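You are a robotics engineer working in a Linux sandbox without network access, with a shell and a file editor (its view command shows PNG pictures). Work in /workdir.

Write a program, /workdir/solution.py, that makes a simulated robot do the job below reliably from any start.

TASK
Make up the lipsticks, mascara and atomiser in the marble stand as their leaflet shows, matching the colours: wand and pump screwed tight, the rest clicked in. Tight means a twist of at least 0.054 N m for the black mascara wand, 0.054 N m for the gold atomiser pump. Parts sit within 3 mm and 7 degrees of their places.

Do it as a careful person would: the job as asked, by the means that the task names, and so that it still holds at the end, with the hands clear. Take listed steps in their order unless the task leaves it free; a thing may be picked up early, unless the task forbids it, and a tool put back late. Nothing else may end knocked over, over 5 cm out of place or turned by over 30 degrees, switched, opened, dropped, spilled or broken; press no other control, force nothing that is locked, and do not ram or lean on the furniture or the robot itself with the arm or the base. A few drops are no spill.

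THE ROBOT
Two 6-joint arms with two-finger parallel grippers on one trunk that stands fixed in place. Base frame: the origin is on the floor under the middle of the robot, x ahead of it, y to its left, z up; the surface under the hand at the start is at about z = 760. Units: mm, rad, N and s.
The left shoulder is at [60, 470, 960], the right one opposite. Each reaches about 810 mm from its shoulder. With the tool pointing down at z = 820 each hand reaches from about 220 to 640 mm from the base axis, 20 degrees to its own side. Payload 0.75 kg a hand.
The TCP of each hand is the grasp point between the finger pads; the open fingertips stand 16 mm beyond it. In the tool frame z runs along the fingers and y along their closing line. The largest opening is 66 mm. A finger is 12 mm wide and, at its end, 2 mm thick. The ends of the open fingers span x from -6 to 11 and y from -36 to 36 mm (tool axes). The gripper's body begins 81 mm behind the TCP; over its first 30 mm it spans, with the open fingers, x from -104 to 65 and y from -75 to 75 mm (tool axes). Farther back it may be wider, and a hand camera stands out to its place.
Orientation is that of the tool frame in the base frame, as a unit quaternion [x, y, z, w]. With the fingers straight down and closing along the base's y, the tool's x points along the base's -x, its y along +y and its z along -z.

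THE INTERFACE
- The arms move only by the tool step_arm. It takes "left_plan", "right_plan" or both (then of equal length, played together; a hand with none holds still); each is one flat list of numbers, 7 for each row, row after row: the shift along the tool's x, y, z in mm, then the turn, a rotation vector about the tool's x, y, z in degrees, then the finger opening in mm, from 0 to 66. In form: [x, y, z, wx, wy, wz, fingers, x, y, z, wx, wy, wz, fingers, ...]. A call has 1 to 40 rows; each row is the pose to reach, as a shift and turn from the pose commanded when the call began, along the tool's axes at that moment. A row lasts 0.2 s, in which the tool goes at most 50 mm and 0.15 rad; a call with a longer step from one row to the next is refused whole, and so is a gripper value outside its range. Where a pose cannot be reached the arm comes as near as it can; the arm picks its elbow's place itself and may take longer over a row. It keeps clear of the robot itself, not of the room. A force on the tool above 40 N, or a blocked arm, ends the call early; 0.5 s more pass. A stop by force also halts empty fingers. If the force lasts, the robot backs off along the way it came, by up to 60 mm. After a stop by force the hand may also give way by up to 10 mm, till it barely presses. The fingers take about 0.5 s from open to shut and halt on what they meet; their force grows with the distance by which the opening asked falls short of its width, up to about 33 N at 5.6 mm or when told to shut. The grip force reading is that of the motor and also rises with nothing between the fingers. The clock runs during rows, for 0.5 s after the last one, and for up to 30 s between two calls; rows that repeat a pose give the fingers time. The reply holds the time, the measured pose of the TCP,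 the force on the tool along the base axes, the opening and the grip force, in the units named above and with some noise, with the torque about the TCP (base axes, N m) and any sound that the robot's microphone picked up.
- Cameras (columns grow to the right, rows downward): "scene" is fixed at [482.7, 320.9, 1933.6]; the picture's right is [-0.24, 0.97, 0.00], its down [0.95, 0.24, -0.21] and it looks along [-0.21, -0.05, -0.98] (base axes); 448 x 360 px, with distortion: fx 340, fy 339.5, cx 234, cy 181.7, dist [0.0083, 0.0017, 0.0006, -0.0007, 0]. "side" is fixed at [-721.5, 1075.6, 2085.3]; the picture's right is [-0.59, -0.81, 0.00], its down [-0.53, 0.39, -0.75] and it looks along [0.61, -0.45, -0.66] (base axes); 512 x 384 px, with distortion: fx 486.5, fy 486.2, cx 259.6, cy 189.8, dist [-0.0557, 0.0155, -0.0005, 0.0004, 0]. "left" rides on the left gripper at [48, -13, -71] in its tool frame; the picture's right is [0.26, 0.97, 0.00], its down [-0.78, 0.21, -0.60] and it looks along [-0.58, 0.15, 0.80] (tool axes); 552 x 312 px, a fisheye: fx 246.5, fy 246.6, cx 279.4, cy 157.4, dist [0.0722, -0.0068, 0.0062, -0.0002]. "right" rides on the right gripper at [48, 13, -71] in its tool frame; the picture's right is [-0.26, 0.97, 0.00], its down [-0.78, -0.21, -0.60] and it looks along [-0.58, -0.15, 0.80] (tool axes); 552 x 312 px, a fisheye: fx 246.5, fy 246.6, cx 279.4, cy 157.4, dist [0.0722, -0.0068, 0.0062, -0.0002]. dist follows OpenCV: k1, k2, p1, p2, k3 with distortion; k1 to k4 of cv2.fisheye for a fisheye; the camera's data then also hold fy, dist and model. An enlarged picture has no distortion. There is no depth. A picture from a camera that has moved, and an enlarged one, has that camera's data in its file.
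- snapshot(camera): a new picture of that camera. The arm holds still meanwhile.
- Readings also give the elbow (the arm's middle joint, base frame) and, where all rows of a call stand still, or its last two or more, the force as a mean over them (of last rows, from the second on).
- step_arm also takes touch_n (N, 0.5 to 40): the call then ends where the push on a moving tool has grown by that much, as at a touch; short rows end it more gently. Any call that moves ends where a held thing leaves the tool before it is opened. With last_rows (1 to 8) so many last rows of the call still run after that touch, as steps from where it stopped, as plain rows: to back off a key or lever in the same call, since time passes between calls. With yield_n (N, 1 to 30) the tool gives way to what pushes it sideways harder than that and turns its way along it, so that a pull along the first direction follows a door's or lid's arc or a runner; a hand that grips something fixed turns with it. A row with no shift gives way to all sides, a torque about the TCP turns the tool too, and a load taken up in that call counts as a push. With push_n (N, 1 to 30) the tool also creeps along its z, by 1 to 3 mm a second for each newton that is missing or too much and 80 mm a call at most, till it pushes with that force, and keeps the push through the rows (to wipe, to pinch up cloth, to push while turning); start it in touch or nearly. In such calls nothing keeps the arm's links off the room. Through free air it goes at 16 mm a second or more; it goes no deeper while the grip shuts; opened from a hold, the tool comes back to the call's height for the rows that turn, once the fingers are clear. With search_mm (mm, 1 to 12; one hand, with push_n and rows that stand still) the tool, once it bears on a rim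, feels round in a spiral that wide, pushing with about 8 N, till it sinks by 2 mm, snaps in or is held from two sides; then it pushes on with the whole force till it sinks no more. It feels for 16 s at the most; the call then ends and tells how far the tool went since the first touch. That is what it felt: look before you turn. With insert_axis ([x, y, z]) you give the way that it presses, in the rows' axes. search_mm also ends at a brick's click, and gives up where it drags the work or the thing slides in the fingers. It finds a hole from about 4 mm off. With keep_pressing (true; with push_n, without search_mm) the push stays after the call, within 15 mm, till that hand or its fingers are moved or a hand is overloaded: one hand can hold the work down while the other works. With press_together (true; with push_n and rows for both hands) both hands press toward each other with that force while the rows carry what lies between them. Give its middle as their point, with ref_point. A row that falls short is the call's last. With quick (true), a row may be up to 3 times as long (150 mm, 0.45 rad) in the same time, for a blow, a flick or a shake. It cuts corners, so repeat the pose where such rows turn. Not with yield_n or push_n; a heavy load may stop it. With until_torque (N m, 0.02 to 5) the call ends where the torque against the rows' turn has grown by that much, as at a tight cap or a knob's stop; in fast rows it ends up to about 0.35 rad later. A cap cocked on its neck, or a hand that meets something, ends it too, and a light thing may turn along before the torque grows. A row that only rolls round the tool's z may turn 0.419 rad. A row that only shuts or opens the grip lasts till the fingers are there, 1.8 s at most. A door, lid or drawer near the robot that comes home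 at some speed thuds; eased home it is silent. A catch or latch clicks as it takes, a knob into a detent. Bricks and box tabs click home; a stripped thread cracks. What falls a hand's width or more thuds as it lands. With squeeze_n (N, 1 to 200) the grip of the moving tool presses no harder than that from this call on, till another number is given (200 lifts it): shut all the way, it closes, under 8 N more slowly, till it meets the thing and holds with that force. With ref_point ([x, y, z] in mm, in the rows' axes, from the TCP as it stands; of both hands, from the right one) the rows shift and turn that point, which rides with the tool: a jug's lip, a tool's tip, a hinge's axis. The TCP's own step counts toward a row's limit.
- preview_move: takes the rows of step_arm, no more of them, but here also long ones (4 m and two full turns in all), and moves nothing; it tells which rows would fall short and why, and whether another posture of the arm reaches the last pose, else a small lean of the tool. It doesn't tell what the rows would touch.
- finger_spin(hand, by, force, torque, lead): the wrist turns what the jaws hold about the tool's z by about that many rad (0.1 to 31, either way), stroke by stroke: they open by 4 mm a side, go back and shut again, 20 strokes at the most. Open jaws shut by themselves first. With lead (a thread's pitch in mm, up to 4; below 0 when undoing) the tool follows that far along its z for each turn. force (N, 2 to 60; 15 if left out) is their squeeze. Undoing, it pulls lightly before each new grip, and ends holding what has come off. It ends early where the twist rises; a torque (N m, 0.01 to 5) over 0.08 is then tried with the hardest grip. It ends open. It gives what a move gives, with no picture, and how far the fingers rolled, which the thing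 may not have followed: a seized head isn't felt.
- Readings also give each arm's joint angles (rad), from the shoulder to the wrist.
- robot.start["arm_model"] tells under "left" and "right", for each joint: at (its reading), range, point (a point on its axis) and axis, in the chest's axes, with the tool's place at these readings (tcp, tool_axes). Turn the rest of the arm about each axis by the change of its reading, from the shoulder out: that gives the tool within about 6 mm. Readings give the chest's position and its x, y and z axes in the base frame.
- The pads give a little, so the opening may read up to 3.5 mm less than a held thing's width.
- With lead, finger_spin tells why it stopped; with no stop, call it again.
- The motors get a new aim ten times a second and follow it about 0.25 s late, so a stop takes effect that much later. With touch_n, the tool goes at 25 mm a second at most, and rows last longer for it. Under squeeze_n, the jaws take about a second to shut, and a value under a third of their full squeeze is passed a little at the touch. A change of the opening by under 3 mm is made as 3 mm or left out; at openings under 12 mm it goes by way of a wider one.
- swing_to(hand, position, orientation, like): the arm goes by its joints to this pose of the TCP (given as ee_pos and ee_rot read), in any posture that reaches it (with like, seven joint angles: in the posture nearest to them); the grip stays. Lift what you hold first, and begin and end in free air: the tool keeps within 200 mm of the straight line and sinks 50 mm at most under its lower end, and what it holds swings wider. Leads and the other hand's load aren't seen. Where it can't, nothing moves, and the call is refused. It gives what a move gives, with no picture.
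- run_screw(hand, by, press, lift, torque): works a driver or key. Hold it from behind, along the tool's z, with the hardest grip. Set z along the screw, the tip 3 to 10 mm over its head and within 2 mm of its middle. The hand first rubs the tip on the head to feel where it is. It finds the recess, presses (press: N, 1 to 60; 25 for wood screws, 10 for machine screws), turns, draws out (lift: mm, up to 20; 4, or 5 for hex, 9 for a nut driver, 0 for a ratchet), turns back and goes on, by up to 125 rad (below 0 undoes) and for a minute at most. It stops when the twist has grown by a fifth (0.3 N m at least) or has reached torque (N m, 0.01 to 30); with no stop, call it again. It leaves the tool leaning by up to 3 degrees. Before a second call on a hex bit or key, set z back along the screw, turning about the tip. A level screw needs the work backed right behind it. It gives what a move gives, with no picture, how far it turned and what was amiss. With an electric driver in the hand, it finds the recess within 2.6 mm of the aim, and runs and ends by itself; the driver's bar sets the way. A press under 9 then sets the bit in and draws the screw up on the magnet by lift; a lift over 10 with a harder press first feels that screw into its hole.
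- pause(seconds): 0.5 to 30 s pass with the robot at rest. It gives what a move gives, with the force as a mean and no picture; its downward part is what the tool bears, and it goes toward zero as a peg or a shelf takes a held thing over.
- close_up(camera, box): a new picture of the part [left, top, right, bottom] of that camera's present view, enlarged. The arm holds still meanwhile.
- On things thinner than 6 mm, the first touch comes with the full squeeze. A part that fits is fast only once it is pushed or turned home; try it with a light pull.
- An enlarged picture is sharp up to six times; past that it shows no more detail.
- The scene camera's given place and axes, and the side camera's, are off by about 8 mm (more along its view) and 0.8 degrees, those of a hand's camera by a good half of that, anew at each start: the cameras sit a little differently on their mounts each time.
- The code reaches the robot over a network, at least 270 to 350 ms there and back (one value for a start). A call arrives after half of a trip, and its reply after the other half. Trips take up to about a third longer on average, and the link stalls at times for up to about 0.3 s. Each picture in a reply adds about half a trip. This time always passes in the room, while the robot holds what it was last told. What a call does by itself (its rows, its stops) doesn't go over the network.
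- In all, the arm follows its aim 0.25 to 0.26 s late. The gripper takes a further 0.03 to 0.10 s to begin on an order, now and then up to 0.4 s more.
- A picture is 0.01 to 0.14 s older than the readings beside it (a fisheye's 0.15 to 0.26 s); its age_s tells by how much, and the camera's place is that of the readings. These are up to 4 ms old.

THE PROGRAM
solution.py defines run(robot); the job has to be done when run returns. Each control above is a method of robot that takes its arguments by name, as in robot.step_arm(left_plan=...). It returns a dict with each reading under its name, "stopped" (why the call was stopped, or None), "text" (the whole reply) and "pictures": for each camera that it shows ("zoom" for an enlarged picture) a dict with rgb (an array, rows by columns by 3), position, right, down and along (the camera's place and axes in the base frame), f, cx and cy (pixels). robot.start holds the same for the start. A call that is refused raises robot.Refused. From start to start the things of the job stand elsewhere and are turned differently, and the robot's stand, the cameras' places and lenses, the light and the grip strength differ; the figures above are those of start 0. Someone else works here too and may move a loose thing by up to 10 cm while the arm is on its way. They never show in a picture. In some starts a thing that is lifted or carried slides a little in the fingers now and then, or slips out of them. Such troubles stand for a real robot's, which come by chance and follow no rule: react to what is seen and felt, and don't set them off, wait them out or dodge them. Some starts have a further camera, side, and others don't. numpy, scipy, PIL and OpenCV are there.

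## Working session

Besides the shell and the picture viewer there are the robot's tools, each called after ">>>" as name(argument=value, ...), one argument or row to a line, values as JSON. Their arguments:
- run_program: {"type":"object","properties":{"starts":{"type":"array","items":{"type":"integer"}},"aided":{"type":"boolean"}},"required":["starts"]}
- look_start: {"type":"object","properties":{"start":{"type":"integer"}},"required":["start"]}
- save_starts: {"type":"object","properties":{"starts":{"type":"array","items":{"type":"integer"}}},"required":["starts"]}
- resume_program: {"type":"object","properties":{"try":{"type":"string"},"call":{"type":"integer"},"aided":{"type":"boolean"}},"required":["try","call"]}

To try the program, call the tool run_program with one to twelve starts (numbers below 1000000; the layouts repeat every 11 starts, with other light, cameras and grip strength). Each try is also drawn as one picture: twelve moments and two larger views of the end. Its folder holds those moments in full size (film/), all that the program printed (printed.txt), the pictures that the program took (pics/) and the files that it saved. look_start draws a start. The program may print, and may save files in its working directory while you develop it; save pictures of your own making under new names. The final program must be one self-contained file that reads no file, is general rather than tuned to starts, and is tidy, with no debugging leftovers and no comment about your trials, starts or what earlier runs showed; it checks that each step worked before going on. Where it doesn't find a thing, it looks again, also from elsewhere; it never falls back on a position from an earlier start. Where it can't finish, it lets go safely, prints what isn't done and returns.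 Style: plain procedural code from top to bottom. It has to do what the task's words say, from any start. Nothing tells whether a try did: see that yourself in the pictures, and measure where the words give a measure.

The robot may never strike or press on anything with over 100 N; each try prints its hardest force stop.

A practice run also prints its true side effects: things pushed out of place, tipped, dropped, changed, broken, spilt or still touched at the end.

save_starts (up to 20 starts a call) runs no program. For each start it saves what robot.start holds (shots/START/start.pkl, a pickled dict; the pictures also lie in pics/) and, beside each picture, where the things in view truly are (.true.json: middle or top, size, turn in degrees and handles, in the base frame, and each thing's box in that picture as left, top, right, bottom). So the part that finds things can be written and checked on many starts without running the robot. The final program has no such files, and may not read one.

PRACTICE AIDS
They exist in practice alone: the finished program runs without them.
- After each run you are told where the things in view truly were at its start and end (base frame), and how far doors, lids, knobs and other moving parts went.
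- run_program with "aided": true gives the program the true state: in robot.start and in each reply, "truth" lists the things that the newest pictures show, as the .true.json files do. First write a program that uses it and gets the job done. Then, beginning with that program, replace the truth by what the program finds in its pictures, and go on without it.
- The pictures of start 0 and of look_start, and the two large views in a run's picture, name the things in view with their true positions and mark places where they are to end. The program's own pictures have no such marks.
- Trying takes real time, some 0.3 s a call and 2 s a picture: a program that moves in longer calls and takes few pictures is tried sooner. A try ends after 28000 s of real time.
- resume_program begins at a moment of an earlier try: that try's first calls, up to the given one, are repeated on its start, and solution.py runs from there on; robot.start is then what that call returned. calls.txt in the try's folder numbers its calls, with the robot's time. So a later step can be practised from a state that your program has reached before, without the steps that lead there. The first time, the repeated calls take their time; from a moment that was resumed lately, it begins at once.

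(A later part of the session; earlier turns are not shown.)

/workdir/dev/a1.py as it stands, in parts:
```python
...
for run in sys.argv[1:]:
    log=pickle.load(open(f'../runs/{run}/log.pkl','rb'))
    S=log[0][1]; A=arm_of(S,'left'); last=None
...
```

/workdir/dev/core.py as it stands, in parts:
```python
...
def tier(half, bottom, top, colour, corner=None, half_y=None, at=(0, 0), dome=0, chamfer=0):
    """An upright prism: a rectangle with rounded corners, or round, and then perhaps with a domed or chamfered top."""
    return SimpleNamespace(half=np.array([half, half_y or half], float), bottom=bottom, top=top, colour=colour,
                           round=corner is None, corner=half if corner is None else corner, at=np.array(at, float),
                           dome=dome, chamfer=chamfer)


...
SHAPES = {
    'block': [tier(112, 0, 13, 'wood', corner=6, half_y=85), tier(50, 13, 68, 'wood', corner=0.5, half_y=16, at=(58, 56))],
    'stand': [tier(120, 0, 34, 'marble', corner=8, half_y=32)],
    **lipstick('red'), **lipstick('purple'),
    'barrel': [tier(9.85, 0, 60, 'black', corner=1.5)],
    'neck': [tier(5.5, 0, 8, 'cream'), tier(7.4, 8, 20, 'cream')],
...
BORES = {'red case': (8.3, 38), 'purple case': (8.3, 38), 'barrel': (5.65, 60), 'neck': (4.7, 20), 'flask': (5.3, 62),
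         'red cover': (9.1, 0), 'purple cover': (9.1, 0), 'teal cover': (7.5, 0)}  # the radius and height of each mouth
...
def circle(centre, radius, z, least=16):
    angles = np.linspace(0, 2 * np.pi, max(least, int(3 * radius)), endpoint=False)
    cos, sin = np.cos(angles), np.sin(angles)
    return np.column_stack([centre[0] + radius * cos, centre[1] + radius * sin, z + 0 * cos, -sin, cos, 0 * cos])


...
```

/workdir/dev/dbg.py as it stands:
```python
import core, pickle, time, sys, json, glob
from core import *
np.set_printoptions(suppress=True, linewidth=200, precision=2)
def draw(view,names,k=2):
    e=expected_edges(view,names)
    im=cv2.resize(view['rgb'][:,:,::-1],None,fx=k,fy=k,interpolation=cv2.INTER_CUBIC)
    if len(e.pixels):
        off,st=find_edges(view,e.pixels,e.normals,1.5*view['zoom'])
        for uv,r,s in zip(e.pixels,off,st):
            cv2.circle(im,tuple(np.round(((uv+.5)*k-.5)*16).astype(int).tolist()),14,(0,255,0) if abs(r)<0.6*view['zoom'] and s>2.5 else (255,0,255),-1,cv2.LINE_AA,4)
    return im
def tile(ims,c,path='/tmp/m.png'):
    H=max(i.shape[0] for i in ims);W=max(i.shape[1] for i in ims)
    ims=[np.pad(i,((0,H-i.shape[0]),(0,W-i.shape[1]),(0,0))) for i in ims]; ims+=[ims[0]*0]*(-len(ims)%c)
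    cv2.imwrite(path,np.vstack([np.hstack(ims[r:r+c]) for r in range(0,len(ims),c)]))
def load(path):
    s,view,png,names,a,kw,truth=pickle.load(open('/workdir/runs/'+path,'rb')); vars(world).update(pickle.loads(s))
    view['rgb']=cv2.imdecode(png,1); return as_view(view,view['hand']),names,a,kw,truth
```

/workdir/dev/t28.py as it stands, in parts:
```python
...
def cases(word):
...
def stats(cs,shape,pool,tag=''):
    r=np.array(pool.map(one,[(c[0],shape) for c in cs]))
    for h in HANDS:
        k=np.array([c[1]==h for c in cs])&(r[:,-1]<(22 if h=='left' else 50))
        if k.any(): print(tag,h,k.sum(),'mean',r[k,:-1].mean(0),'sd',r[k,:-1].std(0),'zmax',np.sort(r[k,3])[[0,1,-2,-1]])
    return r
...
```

View /tmp/m.png

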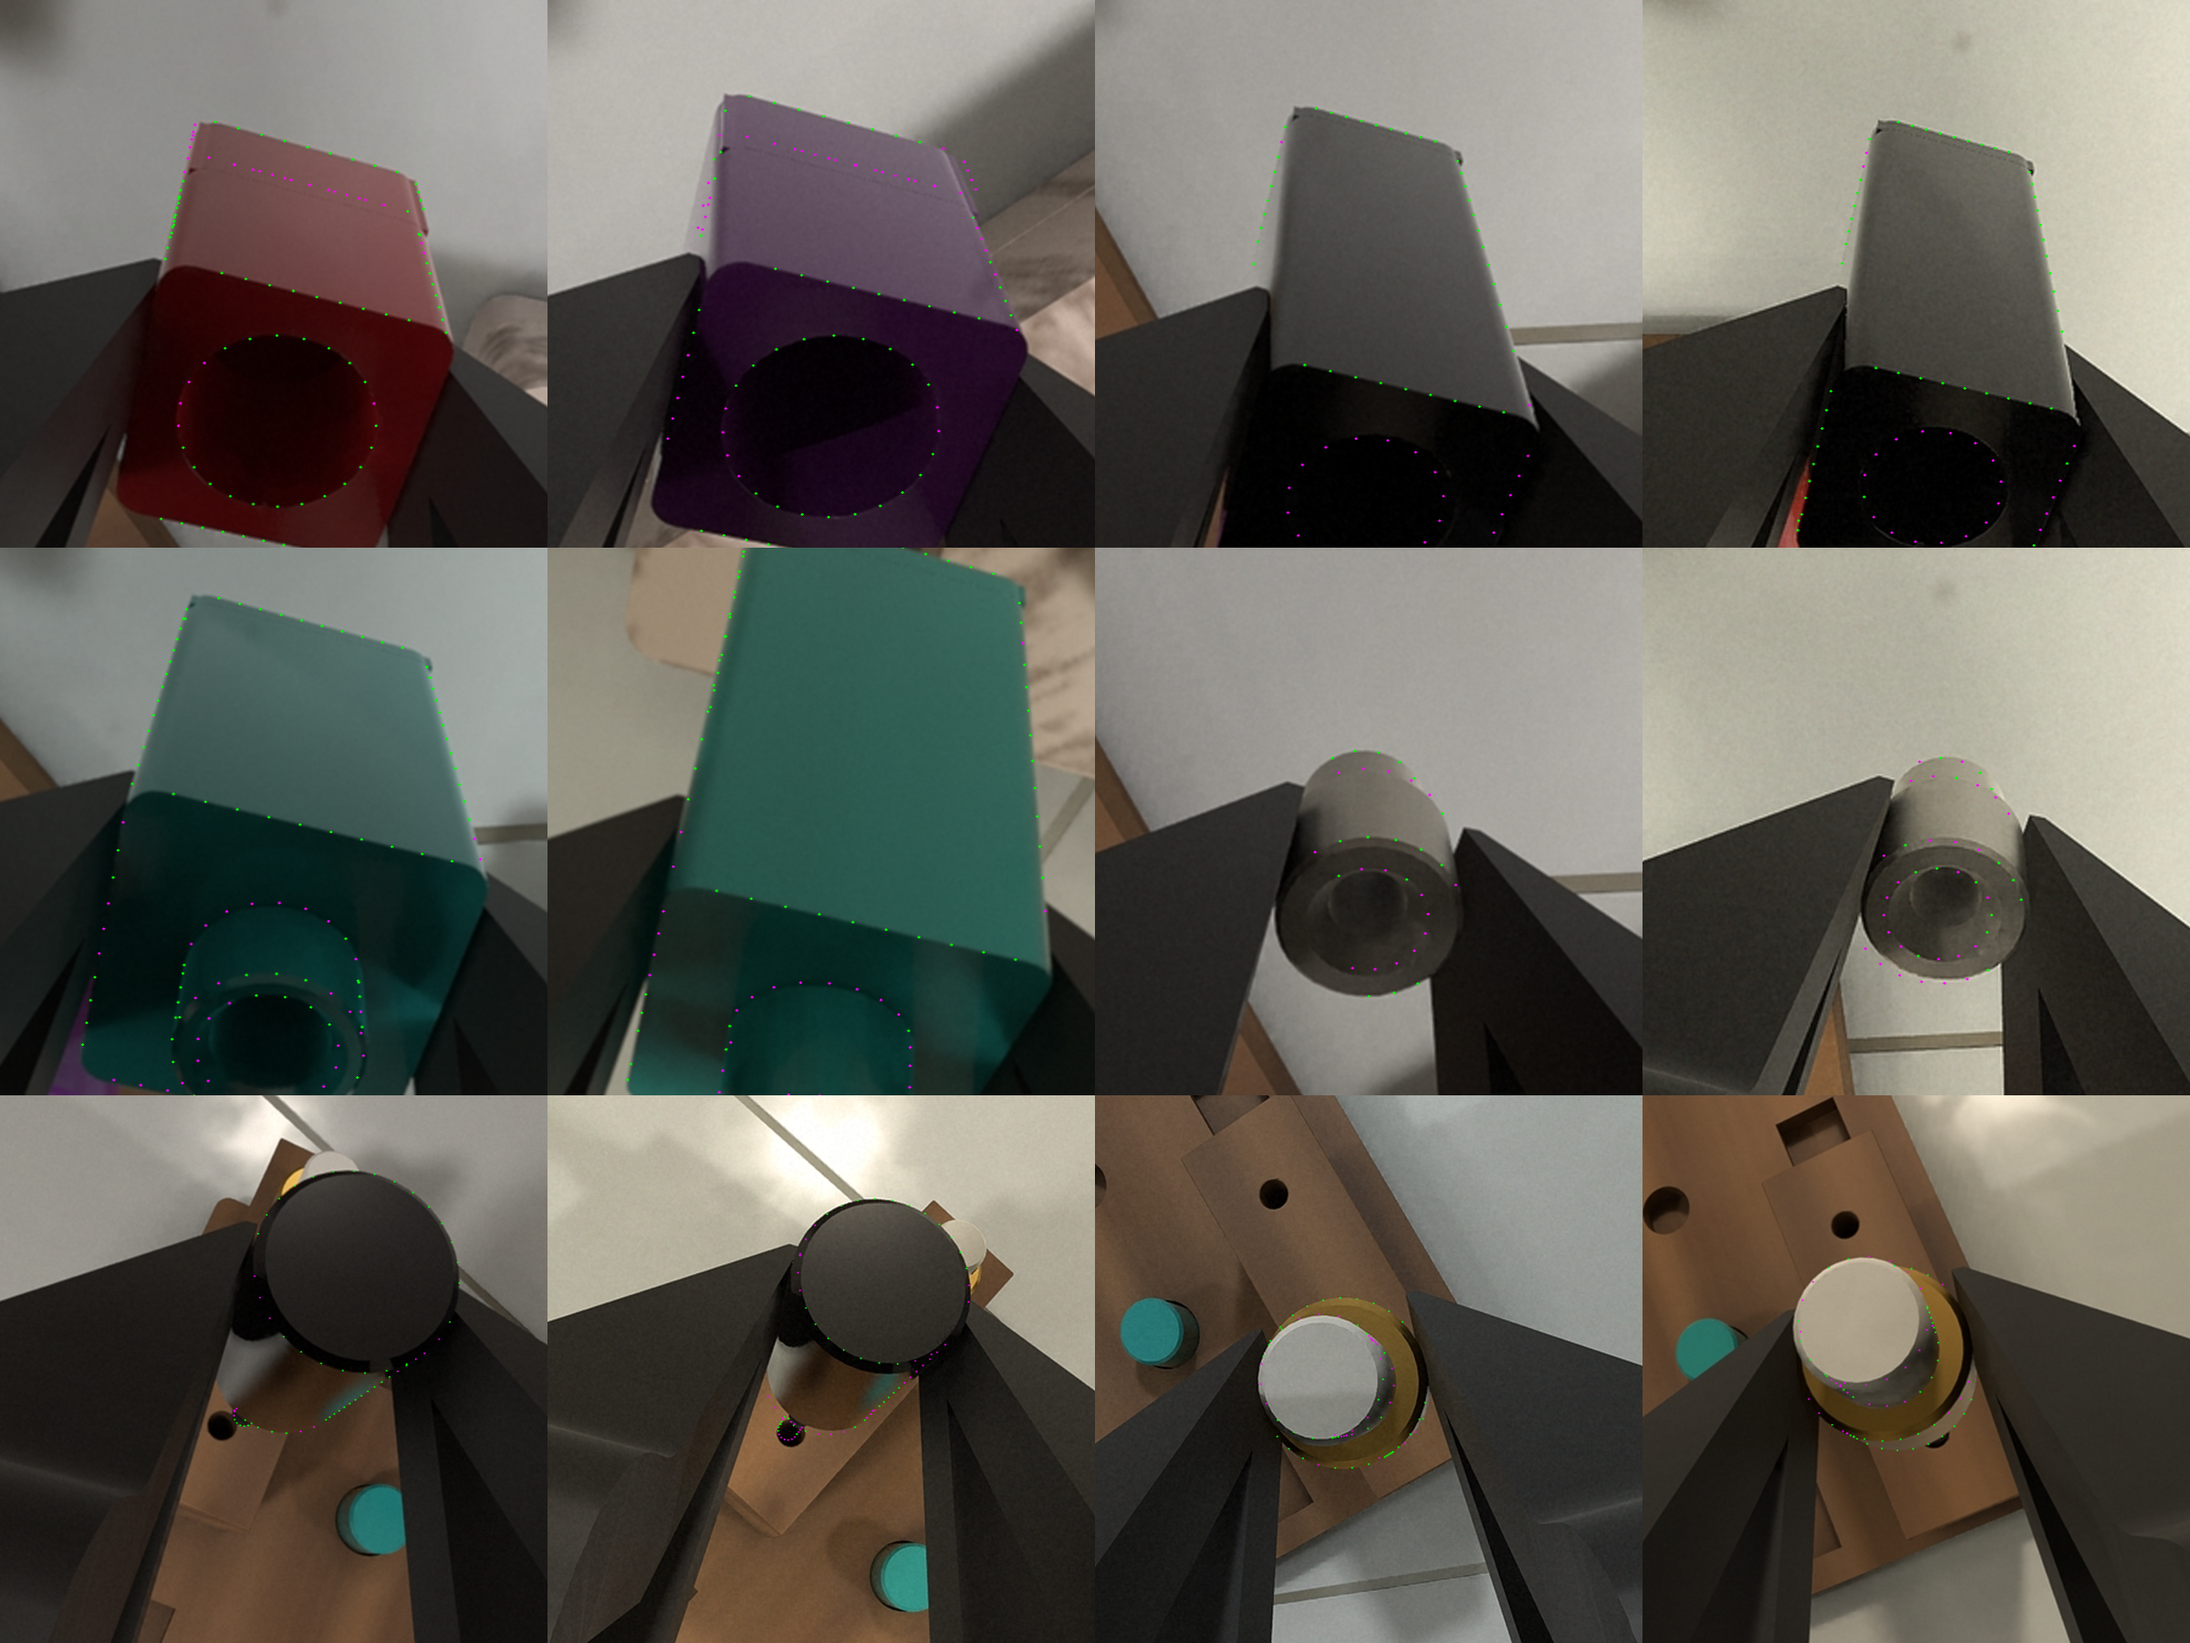

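```bash
cd /workdir/dev; cat > t30.py <<'E'
from t28 import *
import core,t28
_outline=core.outline
def outline2(name,eye):
    o=_outline(name,eye)
    return np.vstack([o]+[circle(p.at,p.half[0],p.top-p.chamfer) for p in SHAPES[name] if p.chamfer and getattr(p,'both',0)])
core.outline=outline2
_one=one
def one2(arg):
    p,shape=arg
    if shape and 'bore' in shape: shape=dict(shape); BORES['neck']=shape.pop('bore')
    return _one((p,shape))
t28.one=one2
def T(*a,both=0,**k):
    t=tier(*a,**k); t.both=both; return t
with Pool(2) as pool:
    cs=cases('neck')
    for r0,h,r1,ch,both,b in [(5.5,8,7.4,0,0,4.7),(5.5,8,7.5,.8,1,4.7),(5.5,8,7.5,1,1,4.7),(5.5,8,7.5,.6,1,4.7),(5.5,8,7.5,.8,1,4.5),(5.5,8,7.5,.8,1,5),(5.2,8,7.5,.8,1,4.7),(5.5,8,7.3,.8,1,4.7),(5.5,8,7.7,.8,1,4.7)]:
        stats(cs,{'neck':[T(r0,0,h,'cream'),T(r1,h,20,'cream',chamfer=ch,both=both)],'bore':(b,20)},pool,str((r0,h,r1,ch,both,b)))
    cs=cases('refill')
    stats(cs,{f'{c} refill':[T(8,0,42,'gold',chamfer=.8,both=1),T(6.2,42,60.7,c,dome=10.7)] for c in('red','purple')},pool,'both')
    cs=cases('d cover')+cases('e cover')
    for r,top,ch,both in [(11.3,42.8,0,0),(11.4,43,.8,1),(11.4,43,1,1),(11.5,43,.8,1)]:
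        stats(cs,{f'{c} cover':[T(r,0,top,c,chamfer=ch,both=both)] for c in('red','purple')},pool,str((r,top,ch)))
E
python3 t30.py
```

```text
(5.5, 8, 7.4, 0, 0, 4.7) left 28 mean [ 0.52 -0.01  0.26 -0.16  0.03  0.32 -0.  ] sd [0.08 0.42 0.67 0.5  0.41 0.72 0.01] zmax [-1.28 -0.98  0.52  0.88]
(5.5, 8, 7.4, 0, 0, 4.7) right 25 mean [ 0.51 -0.08  0.09 -0.37  0.41  0.39 -0.11] sd [0.08 0.25 0.67 0.52 0.54 0.53 0.14] zmax [-1.43 -1.05  0.49  0.58]
(5.5, 8, 7.5, 0.8, 1, 4.7) left 28 mean [ 0.51  0.26  0.16 -0.94 -0.02  0.57  0.  ] sd [0.05 0.31 0.75 0.46 0.32 0.27 0.  ] zmax [-2.14 -1.69 -0.28  0.05]
(5.5, 8, 7.5, 0.8, 1, 4.7) right 25 mean [ 0.58  0.09  0.12 -1.04  0.01 -0.3  -0.01] sd [0.08 0.29 0.75 0.51 0.55 0.54 0.15] zmax [-2.01 -1.8  -0.13  0.11]
(5.5, 8, 7.5, 1, 1, 4.7) left 28 mean [ 0.5   0.19  0.18 -0.87  0.13  0.78  0.  ] sd [0.06 0.34 0.74 0.46 0.29 0.27 0.01] zmax [-2.3  -1.61 -0.12 -0.07]
(5.5, 8, 7.5, 1, 1, 4.7) right 25 mean [ 0.48  0.07  0.11 -1.14 -0.16  0.23  0.04] sd [0.09 0.29 0.76 0.55 0.53 1.21 0.15] zmax [-1.99 -1.93 -0.22  0.37]
(5.5, 8, 7.5, 0.6, 1, 4.7) left 28 mean [ 0.6   0.17  0.15 -0.7   0.11  0.38  0.  ] sd [0.07 0.34 0.72 0.47 0.2  0.22 0.  ] zmax [-1.79 -1.45  0.04  0.2 ]
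(5.5, 8, 7.5, 0.6, 1, 4.7) right 25 mean [ 0.63  0.01  0.18 -0.7   0.07  0.16 -0.02] sd [0.05 0.28 0.71 0.34 0.54 0.23 0.15] zmax [-1.49 -1.27 -0.1   0.11]
(5.5, 8, 7.5, 0.8, 1, 4.5) left 28 mean [ 0.43  0.24  0.11 -0.97 -0.09  0.37 -0.  ] sd [0.05 0.27 0.7  0.51 0.32 0.33 0.  ] zmax [-2.01 -2.   -0.3  -0.01]
(5.5, 8, 7.5, 0.8, 1, 4.5) right 25 mean [ 0.51  0.13  0.18 -0.98 -0.01  0.89 -0.01] sd [0.05 0.28 0.74 0.31 0.59 0.54 0.18] zmax [-1.58 -1.47 -0.51 -0.46]
(5.5, 8, 7.5, 0.8, 1, 5) left 28 mean [ 0.56  0.05  0.22 -0.43  0.15  0.6   0.  ] sd [0.05 0.32 0.74 0.42 0.24 0.31 0.  ] zmax [-1.41 -1.07  0.17  0.36]
(5.5, 8, 7.5, 0.8, 1, 5) right 25 mean [ 0.54  0.01  0.11 -0.8   0.06  0.02 -0.02] sd [0.08 0.28 0.76 0.45 0.5  0.32 0.14] zmax [-1.66 -1.29  0.17  0.25]
(5.2, 8, 7.5, 0.8, 1, 4.7) left 28 mean [ 0.49  0.38  0.05 -1.07  0.22  0.63  0.  ] sd [0.06 0.39 0.71 0.53 0.29 0.63 0.01] zmax [-2.25 -1.95 -0.1  -0.  ]
(5.2, 8, 7.5, 0.8, 1, 4.7) right 25 mean [ 0.54  0.16  0.22 -1.05 -0.22 -0.02  0.06] sd [0.07 0.34 0.86 0.61 0.71 0.67 0.21] zmax [-2.1  -1.95 -0.11  0.11]
(5.5, 8, 7.3, 0.8, 1, 4.7) left 28 mean [ 0.54  0.5   0.13 -1.48  0.08  0.19 -0.  ] sd [0.06 0.36 0.74 0.46 0.32 0.19 0.  ] zmax [-2.53 -2.06 -0.65 -0.29]
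(5.5, 8, 7.3, 0.8, 1, 4.7) right 25 mean [ 0.51  0.14  0.08 -1.15 -0.02 -0.04  0.01] sd [0.07 0.28 0.76 0.57 0.54 0.9  0.14] zmax [-2.02 -1.87  0.01  0.26]
(5.5, 8, 7.7, 0.8, 1, 4.7) left 28 mean [ 0.47  0.12  0.12 -0.66  0.11  0.3   0.  ] sd [0.05 0.32 0.72 0.49 0.28 0.34 0.01] zmax [-1.56 -1.41  0.09  0.28]
(5.5, 8, 7.7, 0.8, 1, 4.7) right 25 mean [ 0.52  0.05  0.18 -0.76  0.18  0.27 -0.05] sd [0.09 0.28 0.74 0.32 0.5  0.47 0.14] zmax [-1.59 -1.24 -0.21 -0.02]
both left 52 mean [ 0.75 -0.32  0.4  -0.35 -0.1  -0.98 -0.  ] sd [0.08 0.65 0.63 0.63 0.69 0.35 0.05] zmax [-1.74 -1.74  1.11  1.5 ]
both right 45 mean [ 0.75 -1.39 -0.03  0.05  0.41 -1.85 -0.11] sd [0.07 0.28 0.41 0.58 0.97 0.52 0.29] zmax [-1.69 -1.42  0.82  1.26]
(11.3, 42.8, 0) left 48 mean [ 0.84 -0.18  0.09 -0.35 -0.2  -0.29  0.  ] sd [0.08 0.35 0.83 0.42 0.21 0.43 0.04] zmax [-1.1  -1.05  0.4   1.61]
(11.3, 42.8, 0) right 42 mean [ 0.68 -0.21  0.08 -0.26 -0.05  0.65  0.02] sd [0.09 0.34 0.6  0.51 0.72 0.86 0.22] zmax [-1.54 -1.05  0.53  1.22]
(11.4, 43, 0.8) left 48 mean [ 0.74 -0.25  0.1  -0.49 -0.06  0.1  -0.  ] sd [0.04 0.33 0.82 0.37 0.23 0.31 0.06] zmax [-1.31 -1.23  0.03  0.06]
(11.4, 43, 0.8) right 42 mean [ 0.74 -0.3   0.09 -0.54  0.08  0.23 -0.02] sd [0.05 0.34 0.59 0.34 0.44 0.42 0.15] zmax [-1.23 -1.19  0.05  0.59]
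(11.4, 43, 1) left 48 mean [ 0.85 -0.09  0.05 -1.06 -0.07 -0.06 -0.01] sd [0.05 0.33 0.83 0.27 0.23 0.17 0.06] zmax [-1.75 -1.73 -0.68 -0.43]
(11.4, 43, 1) right 42 mean [ 0.86 -0.22  0.16 -1.04  0.13 -0.2  -0.04] sd [0.05 0.34 0.58 0.28 0.44 0.4  0.14] zmax [-1.49 -1.47 -0.48 -0.02]
(11.5, 43, 0.8) left 48 mean [ 0.74 -0.53  0.17  0.09 -0.01  0.28 -0.01] sd [0.05 0.33 0.82 0.39 0.23 0.34 0.07] zmax [-0.73 -0.72  0.62  0.64]
(11.5, 43, 0.8) right 42 mean [ 0.73 -0.48  0.08 -0.17 -0.01  0.38  0.01] sd [0.04 0.35 0.58 0.32 0.44 0.43 0.14] zmax [-0.83 -0.75  0.38  0.95]
```

```bash
cd /workdir/dev; sed -i '/^with Pool/,$d' t30.py; cat >> t30.py <<'E'
def search(cs,make,x,steps,pool):
    def f(x):
        r=np.array(pool.map(one2,[(c[0],make(*x)) for c in cs])); return r[:,0].mean()-.04*abs(r[:,3].mean()+.2)
    x=np.array(x,float); b=f(x)
    for it in range(3):
        ch=False
        for i,s in enumerate(steps):
            for sg in (1,-1):
                y=x.copy(); y[i]+=sg*s; v=f(y)
                if v>b+.002: x,b,ch=y,v,True; break
        if not ch: break
    stats(cs,make(*x),pool,str(x))
with Pool(2) as pool:
    search(cases('neck'),lambda r0,h,r1,ch,b:{'neck':[T(r0,0,h,'cream'),T(r1,h,20,'cream',chamfer=ch,both=1)],'bore':(b,20)},(5.5,8,7.5,.6,4.85),(.15,.5,.1,.1,.15),pool)
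    search(cases('d cover')+cases('e cover')[::2],lambda r,top,ch:{f'{c} cover':[T(r,0,top,c,chamfer=ch,both=1)] for c in('red','purple')},(11.5,43,1),(.1,.3,.1),pool)
    search(cases('l cover'),lambda r,top,ch:{'teal cover':[T(r,0,top,'teal',chamfer=ch,both=1)]},(10.5,22,1),(.1,.3,.15),pool)
    search(cases('wand'),lambda r,top,ch:{'wand':[T(2.2,0,17,'black'),T(1.5,17,48,'black'),T(r,48,top,'black',chamfer=ch,both=1)]},(10.5,90,1),(.1,.5,.2),pool)
    search(cases('refill')[::2],lambda r,ch:{f'{c} refill':[T(r,0,42,'gold',chamfer=ch,both=1),T(6.2,42,60.7,c,dome=10.7)] for c in('red','purple')},(8,.8),(.1,.15),pool)
E
sed -i 's/(22 if h==.left. else 50)/(22 if h=="left" and np.median(r[:,-1])<35 else 66)/' t28.py; time python3 t30.py
```

```text
[5.8 8.  7.4 0.5 5. ] left 28 mean [ 0.81 -0.31  0.36 -0.2  -0.12 -0.42 -0.  ] sd [0.05 0.43 0.72 0.41 0.21 0.19 0.  ] zmax [-1.09 -1.02  0.47  0.83]
[5.8 8.  7.4 0.5 5. ] right 28 mean [ 0.81 -0.36  0.03 -0.29  0.14 -0.15 -0.04] sd [0.09 0.31 0.63 0.36 0.75 0.71 0.21] zmax [-1.3  -1.    0.25  0.29]
[11.5 43.3  1. ] left 45 mean [ 0.85 -0.47  0.13 -0.16 -0.06 -0.03 -0.01] sd [0.05 0.34 0.85 0.25 0.23 0.17 0.06] zmax [-0.88 -0.75  0.21  0.39]
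[11.5 43.3  1. ] right 22 mean [ 0.88 -0.48  0.   -0.22  0.15 -0.13 -0.04] sd [0.04 0.24 0.57 0.37 0.32 0.36 0.09] zmax [-0.75 -0.62  0.35  0.95]
[10.6 22.   1. ] left 26 mean [ 0.81 -0.66 -0.09 -0.01  0.17  0.3  -0.01] sd [0.08 0.49 0.96 0.62 0.21 0.21 0.03] zmax [-2.19 -0.92  0.63  0.86]
[10.6 22.   1. ] right 24 mean [ 0.88 -0.54  0.1  -0.26 -0.24  0.28  0.08] sd [0.08 0.43 0.61 0.4  0.58 0.68 0.6 ] zmax [-1.2  -0.61  0.33  1.03]
[10.5 90.   1. ] left 25 mean [ 0.83  0.33  0.68 -0.41 -0.03  0.1  -0.02] sd [0.08 0.53 0.81 0.55 0.18 0.27 0.19] zmax [-1.65 -1.51  0.35  0.55]Traceback (most recent call last):
  File "/workdir/dev/t30.py", line 32, in <module>
    search(cases('wand'),lambda r,top,ch:{'wand':[T(2.2,0,17,'black'),T(1.5,17,48,'black'),T(r,48,top,'black',chamfer=ch,both=1)]},(10.5,90,1),(.1,.5,.2),pool)
    ~~~~~~^^^^^^^^^^^^^^^^^^^^^^^^^^^^^^^^^^^^^^^^^^^^^^^^^^^^^^^^^^^^^^^^^^^^^^^^^^^^^^^^^^^^^^^^^^^^^^^^^^^^^^^^^^^^^^^^^^^^^^^^^^^^^^^^^^^^^^^^^^^^^^^^^^^^^
  File "/workdir/dev/t30.py", line 27, in search
    stats(cs,make(*x),pool,str(x))
    ~~~~~^^^^^^^^^^^^^^^^^^^^^^^^^
  File "/workdir/dev/t28.py", line 24, in stats
    if k.any(): print(tag,h,k.sum(),'mean',r[k,:-1].mean(0),'sd',r[k,:-1].std(0),'zmax',np.sort(r[k,3])[[0,1,-2,-1]])
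                                                                                        ~~~~~~~~~~~~~~~^^^^^^^^^^^^^
IndexError: index 1 is out of bounds for axis 0 with size 1

real	3m39.032s
user	6m26.733s
sys	0m29.004s
```

```bash
cd /workdir/dev; sed -i 's/\[\[0,1,-2,-1\]\]/[[0,-1]]/' t28.py; sed -i '/^with Pool/,$d' t30.py; cat >> t30.py <<'E'
with Pool(2) as pool:
    search(cases('neck')[::2],lambda r0,h,r1,ch,b:{'neck':[T(r0,0,h,'cream'),T(r1,h,20,'cream',chamfer=ch,both=1)],'bore':(b,20)},(5.8,8,7.4,.5,5),(.15,.5,.1,.1,.15),pool)
    search(cases('pump'),lambda r,h,ch,r2,ch2:{'pump':[T(2,0,44,'cream'),T(r,44,h,'gold',chamfer=ch,both=1),T(r2,h,73,'cream',chamfer=ch2,both=1)]},(10.5,58,.8,6.5,.8),(.1,.5,.2,.15,.2),pool)
    search(cases('refill')[::2],lambda r,ch:{f'{c} refill':[T(r,0,42,'gold',chamfer=ch,both=1),T(6.2,42,60.7,c,dome=10.7)] for c in('red','purple')},(8,.8),(.1,.15),pool)
E
time python3 t30.py; python3 t24.py '038_*' v | cut -c1-170 | head -70
```

```text
[5.8 8.  7.4 0.5 5. ] left 9 mean [ 0.82 -0.38  0.46 -0.07 -0.18 -0.48 -0.  ] sd [0.05 0.46 0.6  0.29 0.21 0.21 0.  ] zmax [-0.4   0.47]
[5.8 8.  7.4 0.5 5. ] right 19 mean [ 0.83 -0.34  0.13 -0.33  0.2  -0.08 -0.05] sd [0.06 0.31 0.66 0.39 0.82 0.76 0.23] zmax [-1.3   0.29]
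[10.5 59.   1.   6.8  0.8] left 1 mean [ 0.74  0.49 -1.49 -1.5   0.35 -0.14  0.64] sd [0. 0. 0. 0. 0. 0. 0.] zmax [-1.5 -1.5]
[10.5 59.   1.   6.8  0.8] right 24 mean [ 0.85  0.11  0.26 -0.27  0.04  0.11  0.08] sd [0.08 0.34 0.68 0.45 0.18 0.25 0.26] zmax [-1.54  0.51]
[8.1 0.8] left 11 mean [ 0.75 -0.44  0.49  0.03 -0.08 -0.99 -0.01] sd [0.05 0.5  0.3  0.41 0.47 0.18 0.03] zmax [-0.5   0.85]
[8.1 0.8] right 39 mean [ 0.8  -1.58  0.05  0.29  0.24 -1.84 -0.05] sd [0.06 0.28 0.33 0.52 0.93 0.51 0.26] zmax [-1.58  1.17]
42 wand 36 32:1 31:7 2:17 2:21
42 pump 37 32:4 31:8 6:6 32:4 32:0 33:3 32:-2 32:0 32:5 25:17 -1:9 0:17
55 wand 36 32:-2 32:9 3:21 0:14
55 pump 38 32:2 32:8 6:8 5:7 0:13 0:12
56 wand 36 32:1 32:6 3:20 3:16
56 pump 36 32:3 29:15 0:13 0:8
57 wand 36 33:-3 32:7 5:2 32:3 33:0 32:3 32:0 32:4 28:22 0:21
57 pump 37 32:-1 32:9 6:6 2:14 1:18
58 wand 36 32:1 31:11 1:13 0:16
58 pump 41 32:4 32:8 6:5 32:1 32:3(g18.9,t1) 31:0(g18.9,t1) 32:2(g18.9,t0) 32:4(g18.9,t1) 32:5(g18.9,t1) 32:3 32:0 32:-2 32:5 32:5 31:6 32:4 32:3 31:4(g18.9,t0) 32:6(g18.
59 wand 38 32:1 32:8 5:11 6:12 6:11
59 pump 36 32:2 32:7 6:3 32:6 32:1 31:2 32:4 32:5 25:19 0:20
60 wand 38 32:4 32:7(g20.1,t3) 6:1(g20.1,t3) 32:-1(g19.8,t3) 33:0(g19.8,t3) 31:3(g19.8,t3) 32:2 32:0 33:0 32:0(g20.1,t3) 31:-1(g20.1,t3) 31:4 33:5(g20.1,t3) 32:4(g20.1,t3
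60 pump 37 32:-1(g20.4,t5) 24:11(g20.1,t4) 4:13(g20.1,t4) 3:14(g20.1,t3) 0:25(g19.8,t3)
61 wand 36 32:-5 32:9 2:16 0:20
61 pump 38 33:2 31:8 6:1 32:4 32:1 32:4 31:9 6:-3 31:6 33:6 32:-1 32:4 32:6 32:5 32:6 32:4 31:7 6:7 32:4 33:3 31:3 32:1 32:0 32:0 32:4 32:4 31:5 33:4 32:4 18:13 0:19
62 wand 38 32:4 32:6 6:2 31:0 33:-1 32:1 32:5 32:3 32:2 32:2 32:5 31:7 33:7 6:-1 31:8 6:6 17:20 0:18
62 pump 38 32:4 32:7 6:1 32:3 32:-1 32:1 31:4 32:5 32:5 31:4 32:3(g20.0,t3) 32:1(g20.0,t3) 32:3(g20.0,t3) 32:7(g19.8,t3) 6:5(g19.8,t3) 31:3(g19.8,t3) 32:7 32:3 32:10 5:9 
63 wand 37 32:2 32:8 5:2 32:5 32:4 32:3 32:2 32:1 31:0 32:-1 33:0 31:3 32:3 31:4 32:3 32:5 32:7 33:0 31:4 33:1 32:4 32:2 32:3 31:2 32:5 32:3 29:13 0:13 0:18
63 pump 38 31:6 31:7 6:-3(g19.1,t3) 32:-2 32:2(g19.0,t4) 31:5(g19.0,t4) 32:3 34:4(g19.7,t3) 33:5(g19.6,t5) 33:5(g19.4,t6) 32:5(g19.8,t7) 32:4 32:1 31:0(g20.2,t5) 31:8(g20
64 pump 36 33:7 28:12 1:15 0:12
65 wand 36 32:-5 32:7 5:18 2:20
65 pump 39 32:7(g18.9,t0) 32:9(g18.9,t0) 5:0(g18.9,t0) 32:5(g18.9,t0) 32:6(g18.9,t0) 33:5(g18.9,t0) 31:1 32:3 33:5 31:4 33:5 32:3 32:5 32:8 5:4 32:3 32:5 31:4 32:6 32:10 
free 807 [-0.04   0.02   0.06   0.121  0.225]
tight 30 [0.076 0.102 0.13  0.155 0.196]
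581 1.5 2.6 [6 6 6 7 7 7 7 7 7 7 7 7 7 8 8]
max mean of 2 [np.float64(6.0), np.float64(6.0), np.float64(7.0), np.float64(7.5), np.float64(7.5)]
lag1 0.23 lag5 0.22
run means [-0.6 -0.4 -0.2  0.4  0.6  0.7  0.8  1.1  1.8  1.8  1.9  1.9  1.9  2.1
  2.1  2.2  2.2  2.2  3.   3.   3.1  3.1  4.6]
gaps [(19.7, 20.1), (19.0, 20.4), (19.9, 20.0), (19.0, 20.4), (19.7, 20.0), (19.0, 20.4), (20.0, 20.0), (18.9, 20.2), (20.0, 20.0), (19.2, 20.2), (19.7, 19.9), (18.9, 20.
real	1m36.060s
user	2m50.810s
sys	0m11.391s
```

```bash
cd /workdir/dev; cat t24.py; grep "stroke" ../runs/038_start{42,58,63,65}/dbg.txt | sed 's/np.float64//g; s/..\/runs\///' | cut -c1-150
```

```text
import pickle,sys,glob,numpy as np
from scipy.spatial.transform import Rotation
F=[];G=[];free=[];tight=[]
for d in sorted(glob.glob('/workdir/runs/'+sys.argv[1])):
    log=pickle.load(open(d+'/log.pkl','rb')); fr=[]; last={}; out={}
    for n,k,kw,r in log:
        p=kw.get('left_plan')
        tr={w:t for t in r.get('truth',[]) or [] for w in ('wand','pump') if w in t['name']}
        if p and not any(p[-7:-2]) and p[-2]>0:
            by=p[-2]; z=Rotation.from_quat(r['left_ee_rot']).as_matrix()[:,2]; T=-np.dot(r['left_ft_torque'],z)
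            if p[-1]>5: fr=(fr+[T])[-6:]
            else:
                w=min(tr,key=lambda w:np.hypot(*np.subtract(tr[w]['centre'][:2],r['left_ee_pos'][:2])))
                turned=(last[w]['yaw']-tr[w]['yaw']+180)%360-180; tw=T-np.mean(fr)
                (free if turned>by*.8 else tight if turned<by*.2 else []).append(tw)
                out.setdefault(w,[]).append((int(turned),int(round(tw*100)),r['left_finger_gap'],tr[w]['tilt']))
        last.update(tr)
    for w,o in out.items():
        i=next((i for i,x in enumerate(o) if i>8 and x[0]<20),len(o)-2)
        F.append([x[1] for x in o[:i-1]]); G.append([x[2] for x in o[:i-1]])
        if len(sys.argv)>2: print(d[-2:],w,len(o),' '.join(f'{a}:{b}'+(f'(g{g},t{t})' if g<19 or t>2 else '') for a,b,g,t in o[i-2:]))
print('free',len(free),np.percentile(free,[1,50,90,99,100]).round(3)); print('tight',len(tight),np.percentile(tight,[0,5,25,50,90]).round(3))

a=np.concatenate(F); print(len(a),a.mean().round(1),a.std().round(1),np.sort(a)[-15:]); print('max mean of 2',sorted(max(np.convolve(f,[.5,.5],'valid')) for f in F)[-5:])
print('lag1',np.corrcoef(np.concatenate([f[:-1] for f in F]),np.concatenate([f[1:] for f in F]))[0,1].round(2),'lag5',np.corrcoef(np.concatenate([f[:-5] for f in F]),np.concatenate([f[5:] for f in F]))[0,1].round(2)); print('run means',np.sort([np.mean(f) for f in F]).round(1)); print('gaps',[(min(g),max(g)) for g in G])
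038_start42/dbg.txt:  stroke 0 0.055 [ 0.    0.02 -0.01 -0.03 -0.02] 30.9 [([424.0, 153.0, 834.0], 0)]
038_start42/dbg.txt:  stroke 1 0.055 [ 0.    0.01  0.    0.01 -0.02] 30.9 [([424.0, 153.0, 833.0], 0)]
038_start42/dbg.txt:  stroke 2 0.055 [ 0.   -0.01  0.03 -0.03  0.02] 30.9 [([424.0, 153.0, 833.0], 0)]
038_start42/dbg.txt:  stroke 3 0.055 [ 0.   -0.02 -0.04  0.01 -0.02] 30.9 [([424.0, 153.0, 832.0], 0)]
038_start42/dbg.txt:  stroke 4 0.055 [ 0.02 -0.05  0.01 -0.02 -0.01] 30.9 [([424.0, 153.0, 831.0], 0)]
038_start42/dbg.txt:  stroke 5 0.055 [ 0.05  0.    0.03 -0.02 -0.01] 30.9 [([424.0, 154.0, 830.0], 0)]
038_start42/dbg.txt:  stroke 6 0.055 [0.01 0.   0.   0.06 0.16] 30.9 [([424.0, 153.0, 829.0], 0)]
038_start42/dbg.txt:  stroke 7 0.055 [0.   0.   0.06 0.16 0.2 ] 30.9 [([424.0, 153.0, 829.0], 0)]
038_start42/dbg.txt:  stroke 0 0.045 [-0.01  0.03  0.07  0.06  0.03] 30.9 [([396.0, 100.0, 822.0], 0)]
038_start42/dbg.txt:  stroke 1 0.045 [0.02 0.04 0.01 0.04 0.06] 30.9 [([396.0, 100.0, 821.0], 0)]
038_start42/dbg.txt:  stroke 2 0.045 [0.   0.05 0.05 0.05 0.03] 31.3 [([396.0, 100.0, 820.0], 0)]
038_start42/dbg.txt:  stroke 3 0.045 [0.03 0.06 0.07 0.04 0.06] 30.9 [([396.0, 100.0, 819.0], 0)]
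038_start42/dbg.txt:  stroke 4 0.045 [ 0.04  0.   -0.01  0.02  0.  ] 30.3 [([396.0, 100.0, 818.0], 0)]
038_start42/dbg.txt:  stroke 5 0.045 [0.08 0.07 0.04 0.   0.03] 30.9 [([396.0, 100.0, 817.0], 0)]
038_start42/dbg.txt:  stroke 6 0.045 [0.01 0.05 0.17 0.09 0.18] 30.9 [([396.0, 100.0, 817.0], 0)]
038_start58/dbg.txt:  stroke 0 0.083 [ 0.03  0.03  0.02  0.04 -0.01] 30.8 [([463.0, 158.0, 834.0], 0)]
038_start58/dbg.txt:  stroke 1 0.083 [-0.    0.06  0.01 -0.    0.03] 30.8 [([463.0, 157.0, 833.0], 0)]
038_start58/dbg.txt:  stroke 2 0.083 [-0.01  0.05  0.03  0.01  0.01] 30.8 [([464.0, 157.0, 833.0], 0)]
038_start58/dbg.txt:  stroke 3 0.083 [-0.   -0.01 -0.   -0.02 -0.  ] 30.8 [([464.0, 158.0, 832.0], 0)]
038_start58/dbg.txt:  stroke 4 0.083 [0.01 0.04 0.04 0.02 0.01] 30.8 [([464.0, 158.0, 831.0], 0)]
038_start58/dbg.txt:  stroke 5 0.083 [ 0.01 -0.02 -0.01 -0.01  0.03] 30.8 [([464.0, 158.0, 830.0], 0)]
038_start58/dbg.txt:  stroke 6 0.083 [-0.    0.02  0.12  0.13  0.16] 30.8 [([464.0, 157.0, 829.0], 0)]
038_start58/dbg.txt:  stroke 0 0.048 [ 0.06 -0.01 -0.02  0.04  0.01] 31.1 [([461.0, 97.0, 822.0], 0)]
038_start58/dbg.txt:  stroke 1 0.048 [0.02 0.04 0.08 0.05 0.01] 31.3 [([461.0, 98.0, 821.0], 0)]
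038_start58/dbg.txt:  stroke 2 0.048 [0.03 0.   0.02 0.04 0.05] 30.8 [([461.0, 98.0, 820.0], 0)]
038_start58/dbg.txt:  stroke 3 0.048 [ 0.03  0.   -0.02  0.05  0.05] 31.3 [([461.0, 97.0, 819.0], 0)]
038_start58/dbg.txt:  stroke 4 0.048 [0.06 0.04 0.03 0.04 0.06] 31.1 [([461.0, 97.0, 818.0], 0)]
038_start58/dbg.txt:  stroke 5 0.048 [0.07 0.   0.03 0.05 0.05] 31.3 [([461.0, 97.0, 817.0], 0)]
038_start58/dbg.txt:  stroke 6 0.048 [0.07 0.04 0.1  0.12 0.17] 31.3 [([461.0, 98.0, 817.0], 0)]
038_start58/dbg.txt:  stroke 0 0.055 [0.   0.15 0.17 0.15] 30.8 [([461.0, 98.0, 817.0], 0)]
038_start63/dbg.txt:  stroke 0 0.065 [ 0.02  0.03  0.04 -0.03  0.01] 30.8 [([494.0, 146.0, 834.0], 0)]
038_start63/dbg.txt:  stroke 1 0.065 [-0.    0.04  0.03  0.02  0.08] 31.0 [([494.0, 146.0, 833.0], 0)]
038_start63/dbg.txt:  stroke 2 0.065 [0.05 0.04 0.03 0.02 0.01] 30.8 [([494.0, 146.0, 833.0], 0)]
038_start63/dbg.txt:  stroke 3 0.065 [ 0.   -0.01  0.    0.03  0.03] 31.0 [([493.0, 146.0, 832.0], 0)]
038_start63/dbg.txt:  stroke 4 0.065 [ 0.04  0.03  0.05  0.07 -0.  ] 31.0 [([493.0, 146.0, 831.0], 0)]
038_start63/dbg.txt:  stroke 5 0.065 [0.04 0.01 0.04 0.02 0.03] 31.0 [([494.0, 146.0, 830.0], 0)]
038_start63/dbg.txt:  stroke 6 0.065 [0.05 0.03 0.13 0.14 0.18] 31.0 [([494.0, 146.0, 829.0], 0)]
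038_start63/dbg.txt:  stroke 0 0.059 [ 0.06 -0.02 -0.02  0.03  0.03] 31.1 [([518.0, 91.0, 822.0], 0)]
038_start63/dbg.txt:  stroke 1 0.059 [0.05 0.03 0.02 0.05 0.02] 30.8 [([517.0, 91.0, 821.0], 0)]
038_start63/dbg.txt:  stroke 2 0.059 [ 0.07 -0.03 -0.01  0.02  0.06] 30.8 [([518.0, 91.0, 820.0], 0)]
038_start63/dbg.txt:  stroke 3 0.059 [0.03 0.04 0.06 0.06 0.06] 30.7 [([518.0, 91.0, 819.0], 0)]
038_start63/dbg.txt:  stroke 4 0.059 [ 0.02 -0.    0.09  0.06 -0.  ] 31.2 [([518.0, 91.0, 818.0], 0)]
038_start63/dbg.txt:  stroke 5 0.059 [0.   0.04 0.04 0.05 0.02] 31.0 [([518.0, 91.0, 817.0], 0)]
038_start63/dbg.txt:  stroke 6 0.059 [-0.01  0.14  0.05  0.09  0.15] 31.1 [([518.0, 91.0, 817.0], 0)]
038_start65/dbg.txt:  stroke 0 0.082 [ 0.03  0.03 -0.02  0.05  0.01] 30.9 [([436.0, 149.0, 834.0], 0)]
038_start65/dbg.txt:  stroke 1 0.082 [ 0.03  0.03  0.02  0.01 -0.01] 30.9 [([436.0, 149.0, 833.0], 0)]
038_start65/dbg.txt:  stroke 2 0.082 [ 0.03  0.02 -0.01  0.02 -0.02] 30.9 [([436.0, 149.0, 833.0], 0)]
038_start65/dbg.txt:  stroke 3 0.082 [-0.04 -0.01 -0.02  0.01 -0.03] 30.9 [([436.0, 149.0, 832.0], 0)]
038_start65/dbg.txt:  stroke 4 0.082 [ 0.01 -0.01  0.02  0.05 -0.  ] 30.9 [([436.0, 149.0, 831.0], 0)]
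038_start65/dbg.txt:  stroke 5 0.082 [ 0.03 -0.01  0.05 -0.02 -0.02] 30.9 [([436.0, 149.0, 830.0], 0)]
038_start65/dbg.txt:  stroke 6 0.082 [-0.    0.02 -0.05  0.07  0.18] 30.9 [([436.0, 149.0, 829.0], 0)]
038_start65/dbg.txt:  stroke 7 0.082 [ 0.02 -0.05  0.07  0.18  0.21] 30.9 [([436.0, 149.0, 829.0], 0)]
038_start65/dbg.txt:  stroke 0 0.067 [0.05 0.07 0.07 0.05 0.03] 31.2 [([434.0, 90.0, 822.0], 0)]
038_start65/dbg.txt:  stroke 1 0.067 [0.04 0.01 0.06 0.06 0.04] 30.9 [([434.0, 90.0, 821.0], 0)]
038_start65/dbg.txt:  stroke 2 0.067 [0.   0.05 0.02 0.05 0.02] 31.2 [([434.0, 89.0, 820.0], 0)]
038_start65/dbg.txt:  stroke 3 0.067 [0.08 0.   0.04 0.05 0.05] 30.9 [([434.0, 90.0, 819.0], 0)]
038_start65/dbg.txt:  stroke 4 0.067 [0.   0.02 0.04 0.03 0.05] 31.2 [([434.0, 89.0, 818.0], 0)]
038_start65/dbg.txt:  stroke 5 0.067 [0.04 0.08 0.04 0.03 0.04] 31.2 [([434.0, 89.0, 817.0], 0)]
038_start65/dbg.txt:  stroke 6 0.067 [0.04 0.06 0.09 0.12 0.14] 30.9 [([434.0, 89.0, 817.0], 0)]
```

```bash
cd /workdir/dev; sed 's/for a,b,g,t in o\[i-2:\]/for a,b,g,t in o[-6:]/' t24.py > t24b.py; python3 t24b.py '038_*' v | head -23 | cut -c1-200; python3 t17.py 2>&1 | head -5; cat t17.py | head -30
```

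```text
42 wand 36 32:1 32:1 32:1 31:7 2:17 2:21
42 pump 37 32:-2 32:0 32:5 25:17 -1:9 0:17
55 wand 36 31:2 32:2 32:-2 32:9 3:21 0:14
55 pump 38 32:2 32:8 6:8 5:7 0:13 0:12
56 wand 36 31:3 32:0 32:1 32:6 3:20 3:16
56 pump 36 32:0 32:1 32:3 29:15 0:13 0:8
57 wand 36 33:0 32:3 32:0 32:4 28:22 0:21
57 pump 37 32:0 32:-1 32:9 6:6 2:14 1:18
58 wand 36 32:0 32:-1 32:1 31:11 1:13 0:16
58 pump 41 32:10 6:12 5:17 6:15 0:16 0:16
59 wand 38 32:5 32:1 32:8 5:11 6:12 6:11
59 pump 36 32:1 31:2 32:4 32:5 25:19 0:20
60 wand 38 32:0 33:-2(g19.8,t3) 32:6(g19.8,t4) 13:9(g18.9,t5) 1:12(g18.6,t5) -1:11(g17.7,t5)
60 pump 37 32:0(g20.4,t4) 32:-1(g20.4,t5) 24:11(g20.1,t4) 4:13(g20.1,t4) 3:14(g20.1,t3) 0:25(g19.8,t3)
61 wand 36 31:4 32:2 32:-5 32:9 2:16 0:20
61 pump 38 32:4 31:5 33:4 32:4 18:13 0:19
62 wand 38 33:7 6:-1 31:8 6:6 17:20 0:18
62 pump 38 32:7 32:3 32:10 5:9 4:6 9:16
63 wand 37 31:2 32:5 32:3 29:13 0:13 0:18
63 pump 38 32:2(g20.4,t3) 33:-1(g20.4,t4) 29:14(g20.4,t4) 3:5(g20.4,t3) 10:9 0:14
64 pump 36 31:0 32:-2 33:7 28:12 1:15 0:12
65 wand 36 31:0 32:2 32:-5 32:7 5:18 2:20
65 pump 39 32:5 31:4 32:6 32:10 6:13 6:14
Traceback (most recent call last):
  File "/workdir/dev/t17.py", line 2, in <module>
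    log=pickle.load(open(f'/workdir/runs/{sys.argv[1]}/log.pkl','rb')); a,b=int(sys.argv[2]),int(sys.argv[3]); hand=sys.argv[4]; words=sys.argv[5:]
                                          ~~~~~~~~^^^
IndexError: list index out of range
import pickle,sys,numpy as np
log=pickle.load(open(f'/workdir/runs/{sys.argv[1]}/log.pkl','rb')); a,b=int(sys.argv[2]),int(sys.argv[3]); hand=sys.argv[4]; words=sys.argv[5:]
for n,k,kw,r in log:
    if a<=n<=b:
        t=[(t['name'][-14:],t['centre'],t['yaw'],t['tilt']) for t in r.get('truth',[]) or [] if any(w in t['name'] for w in words)]
        plan=[np.round(v[-7:],1).tolist() for kk,v in kw.items() if kk==hand+'_plan']
        print(n,k[:5],r.get('clock'),plan,kw.get('squeeze_n',''),r.get(hand+'_ee_pos'),r.get(hand+'_finger_gap'),r.get(hand+'_gripper_force'),r.get(hand+'_ft_force'),r.get(hand+'_ft_torque'),t,(r.get('stopped') or '')[:30])
```

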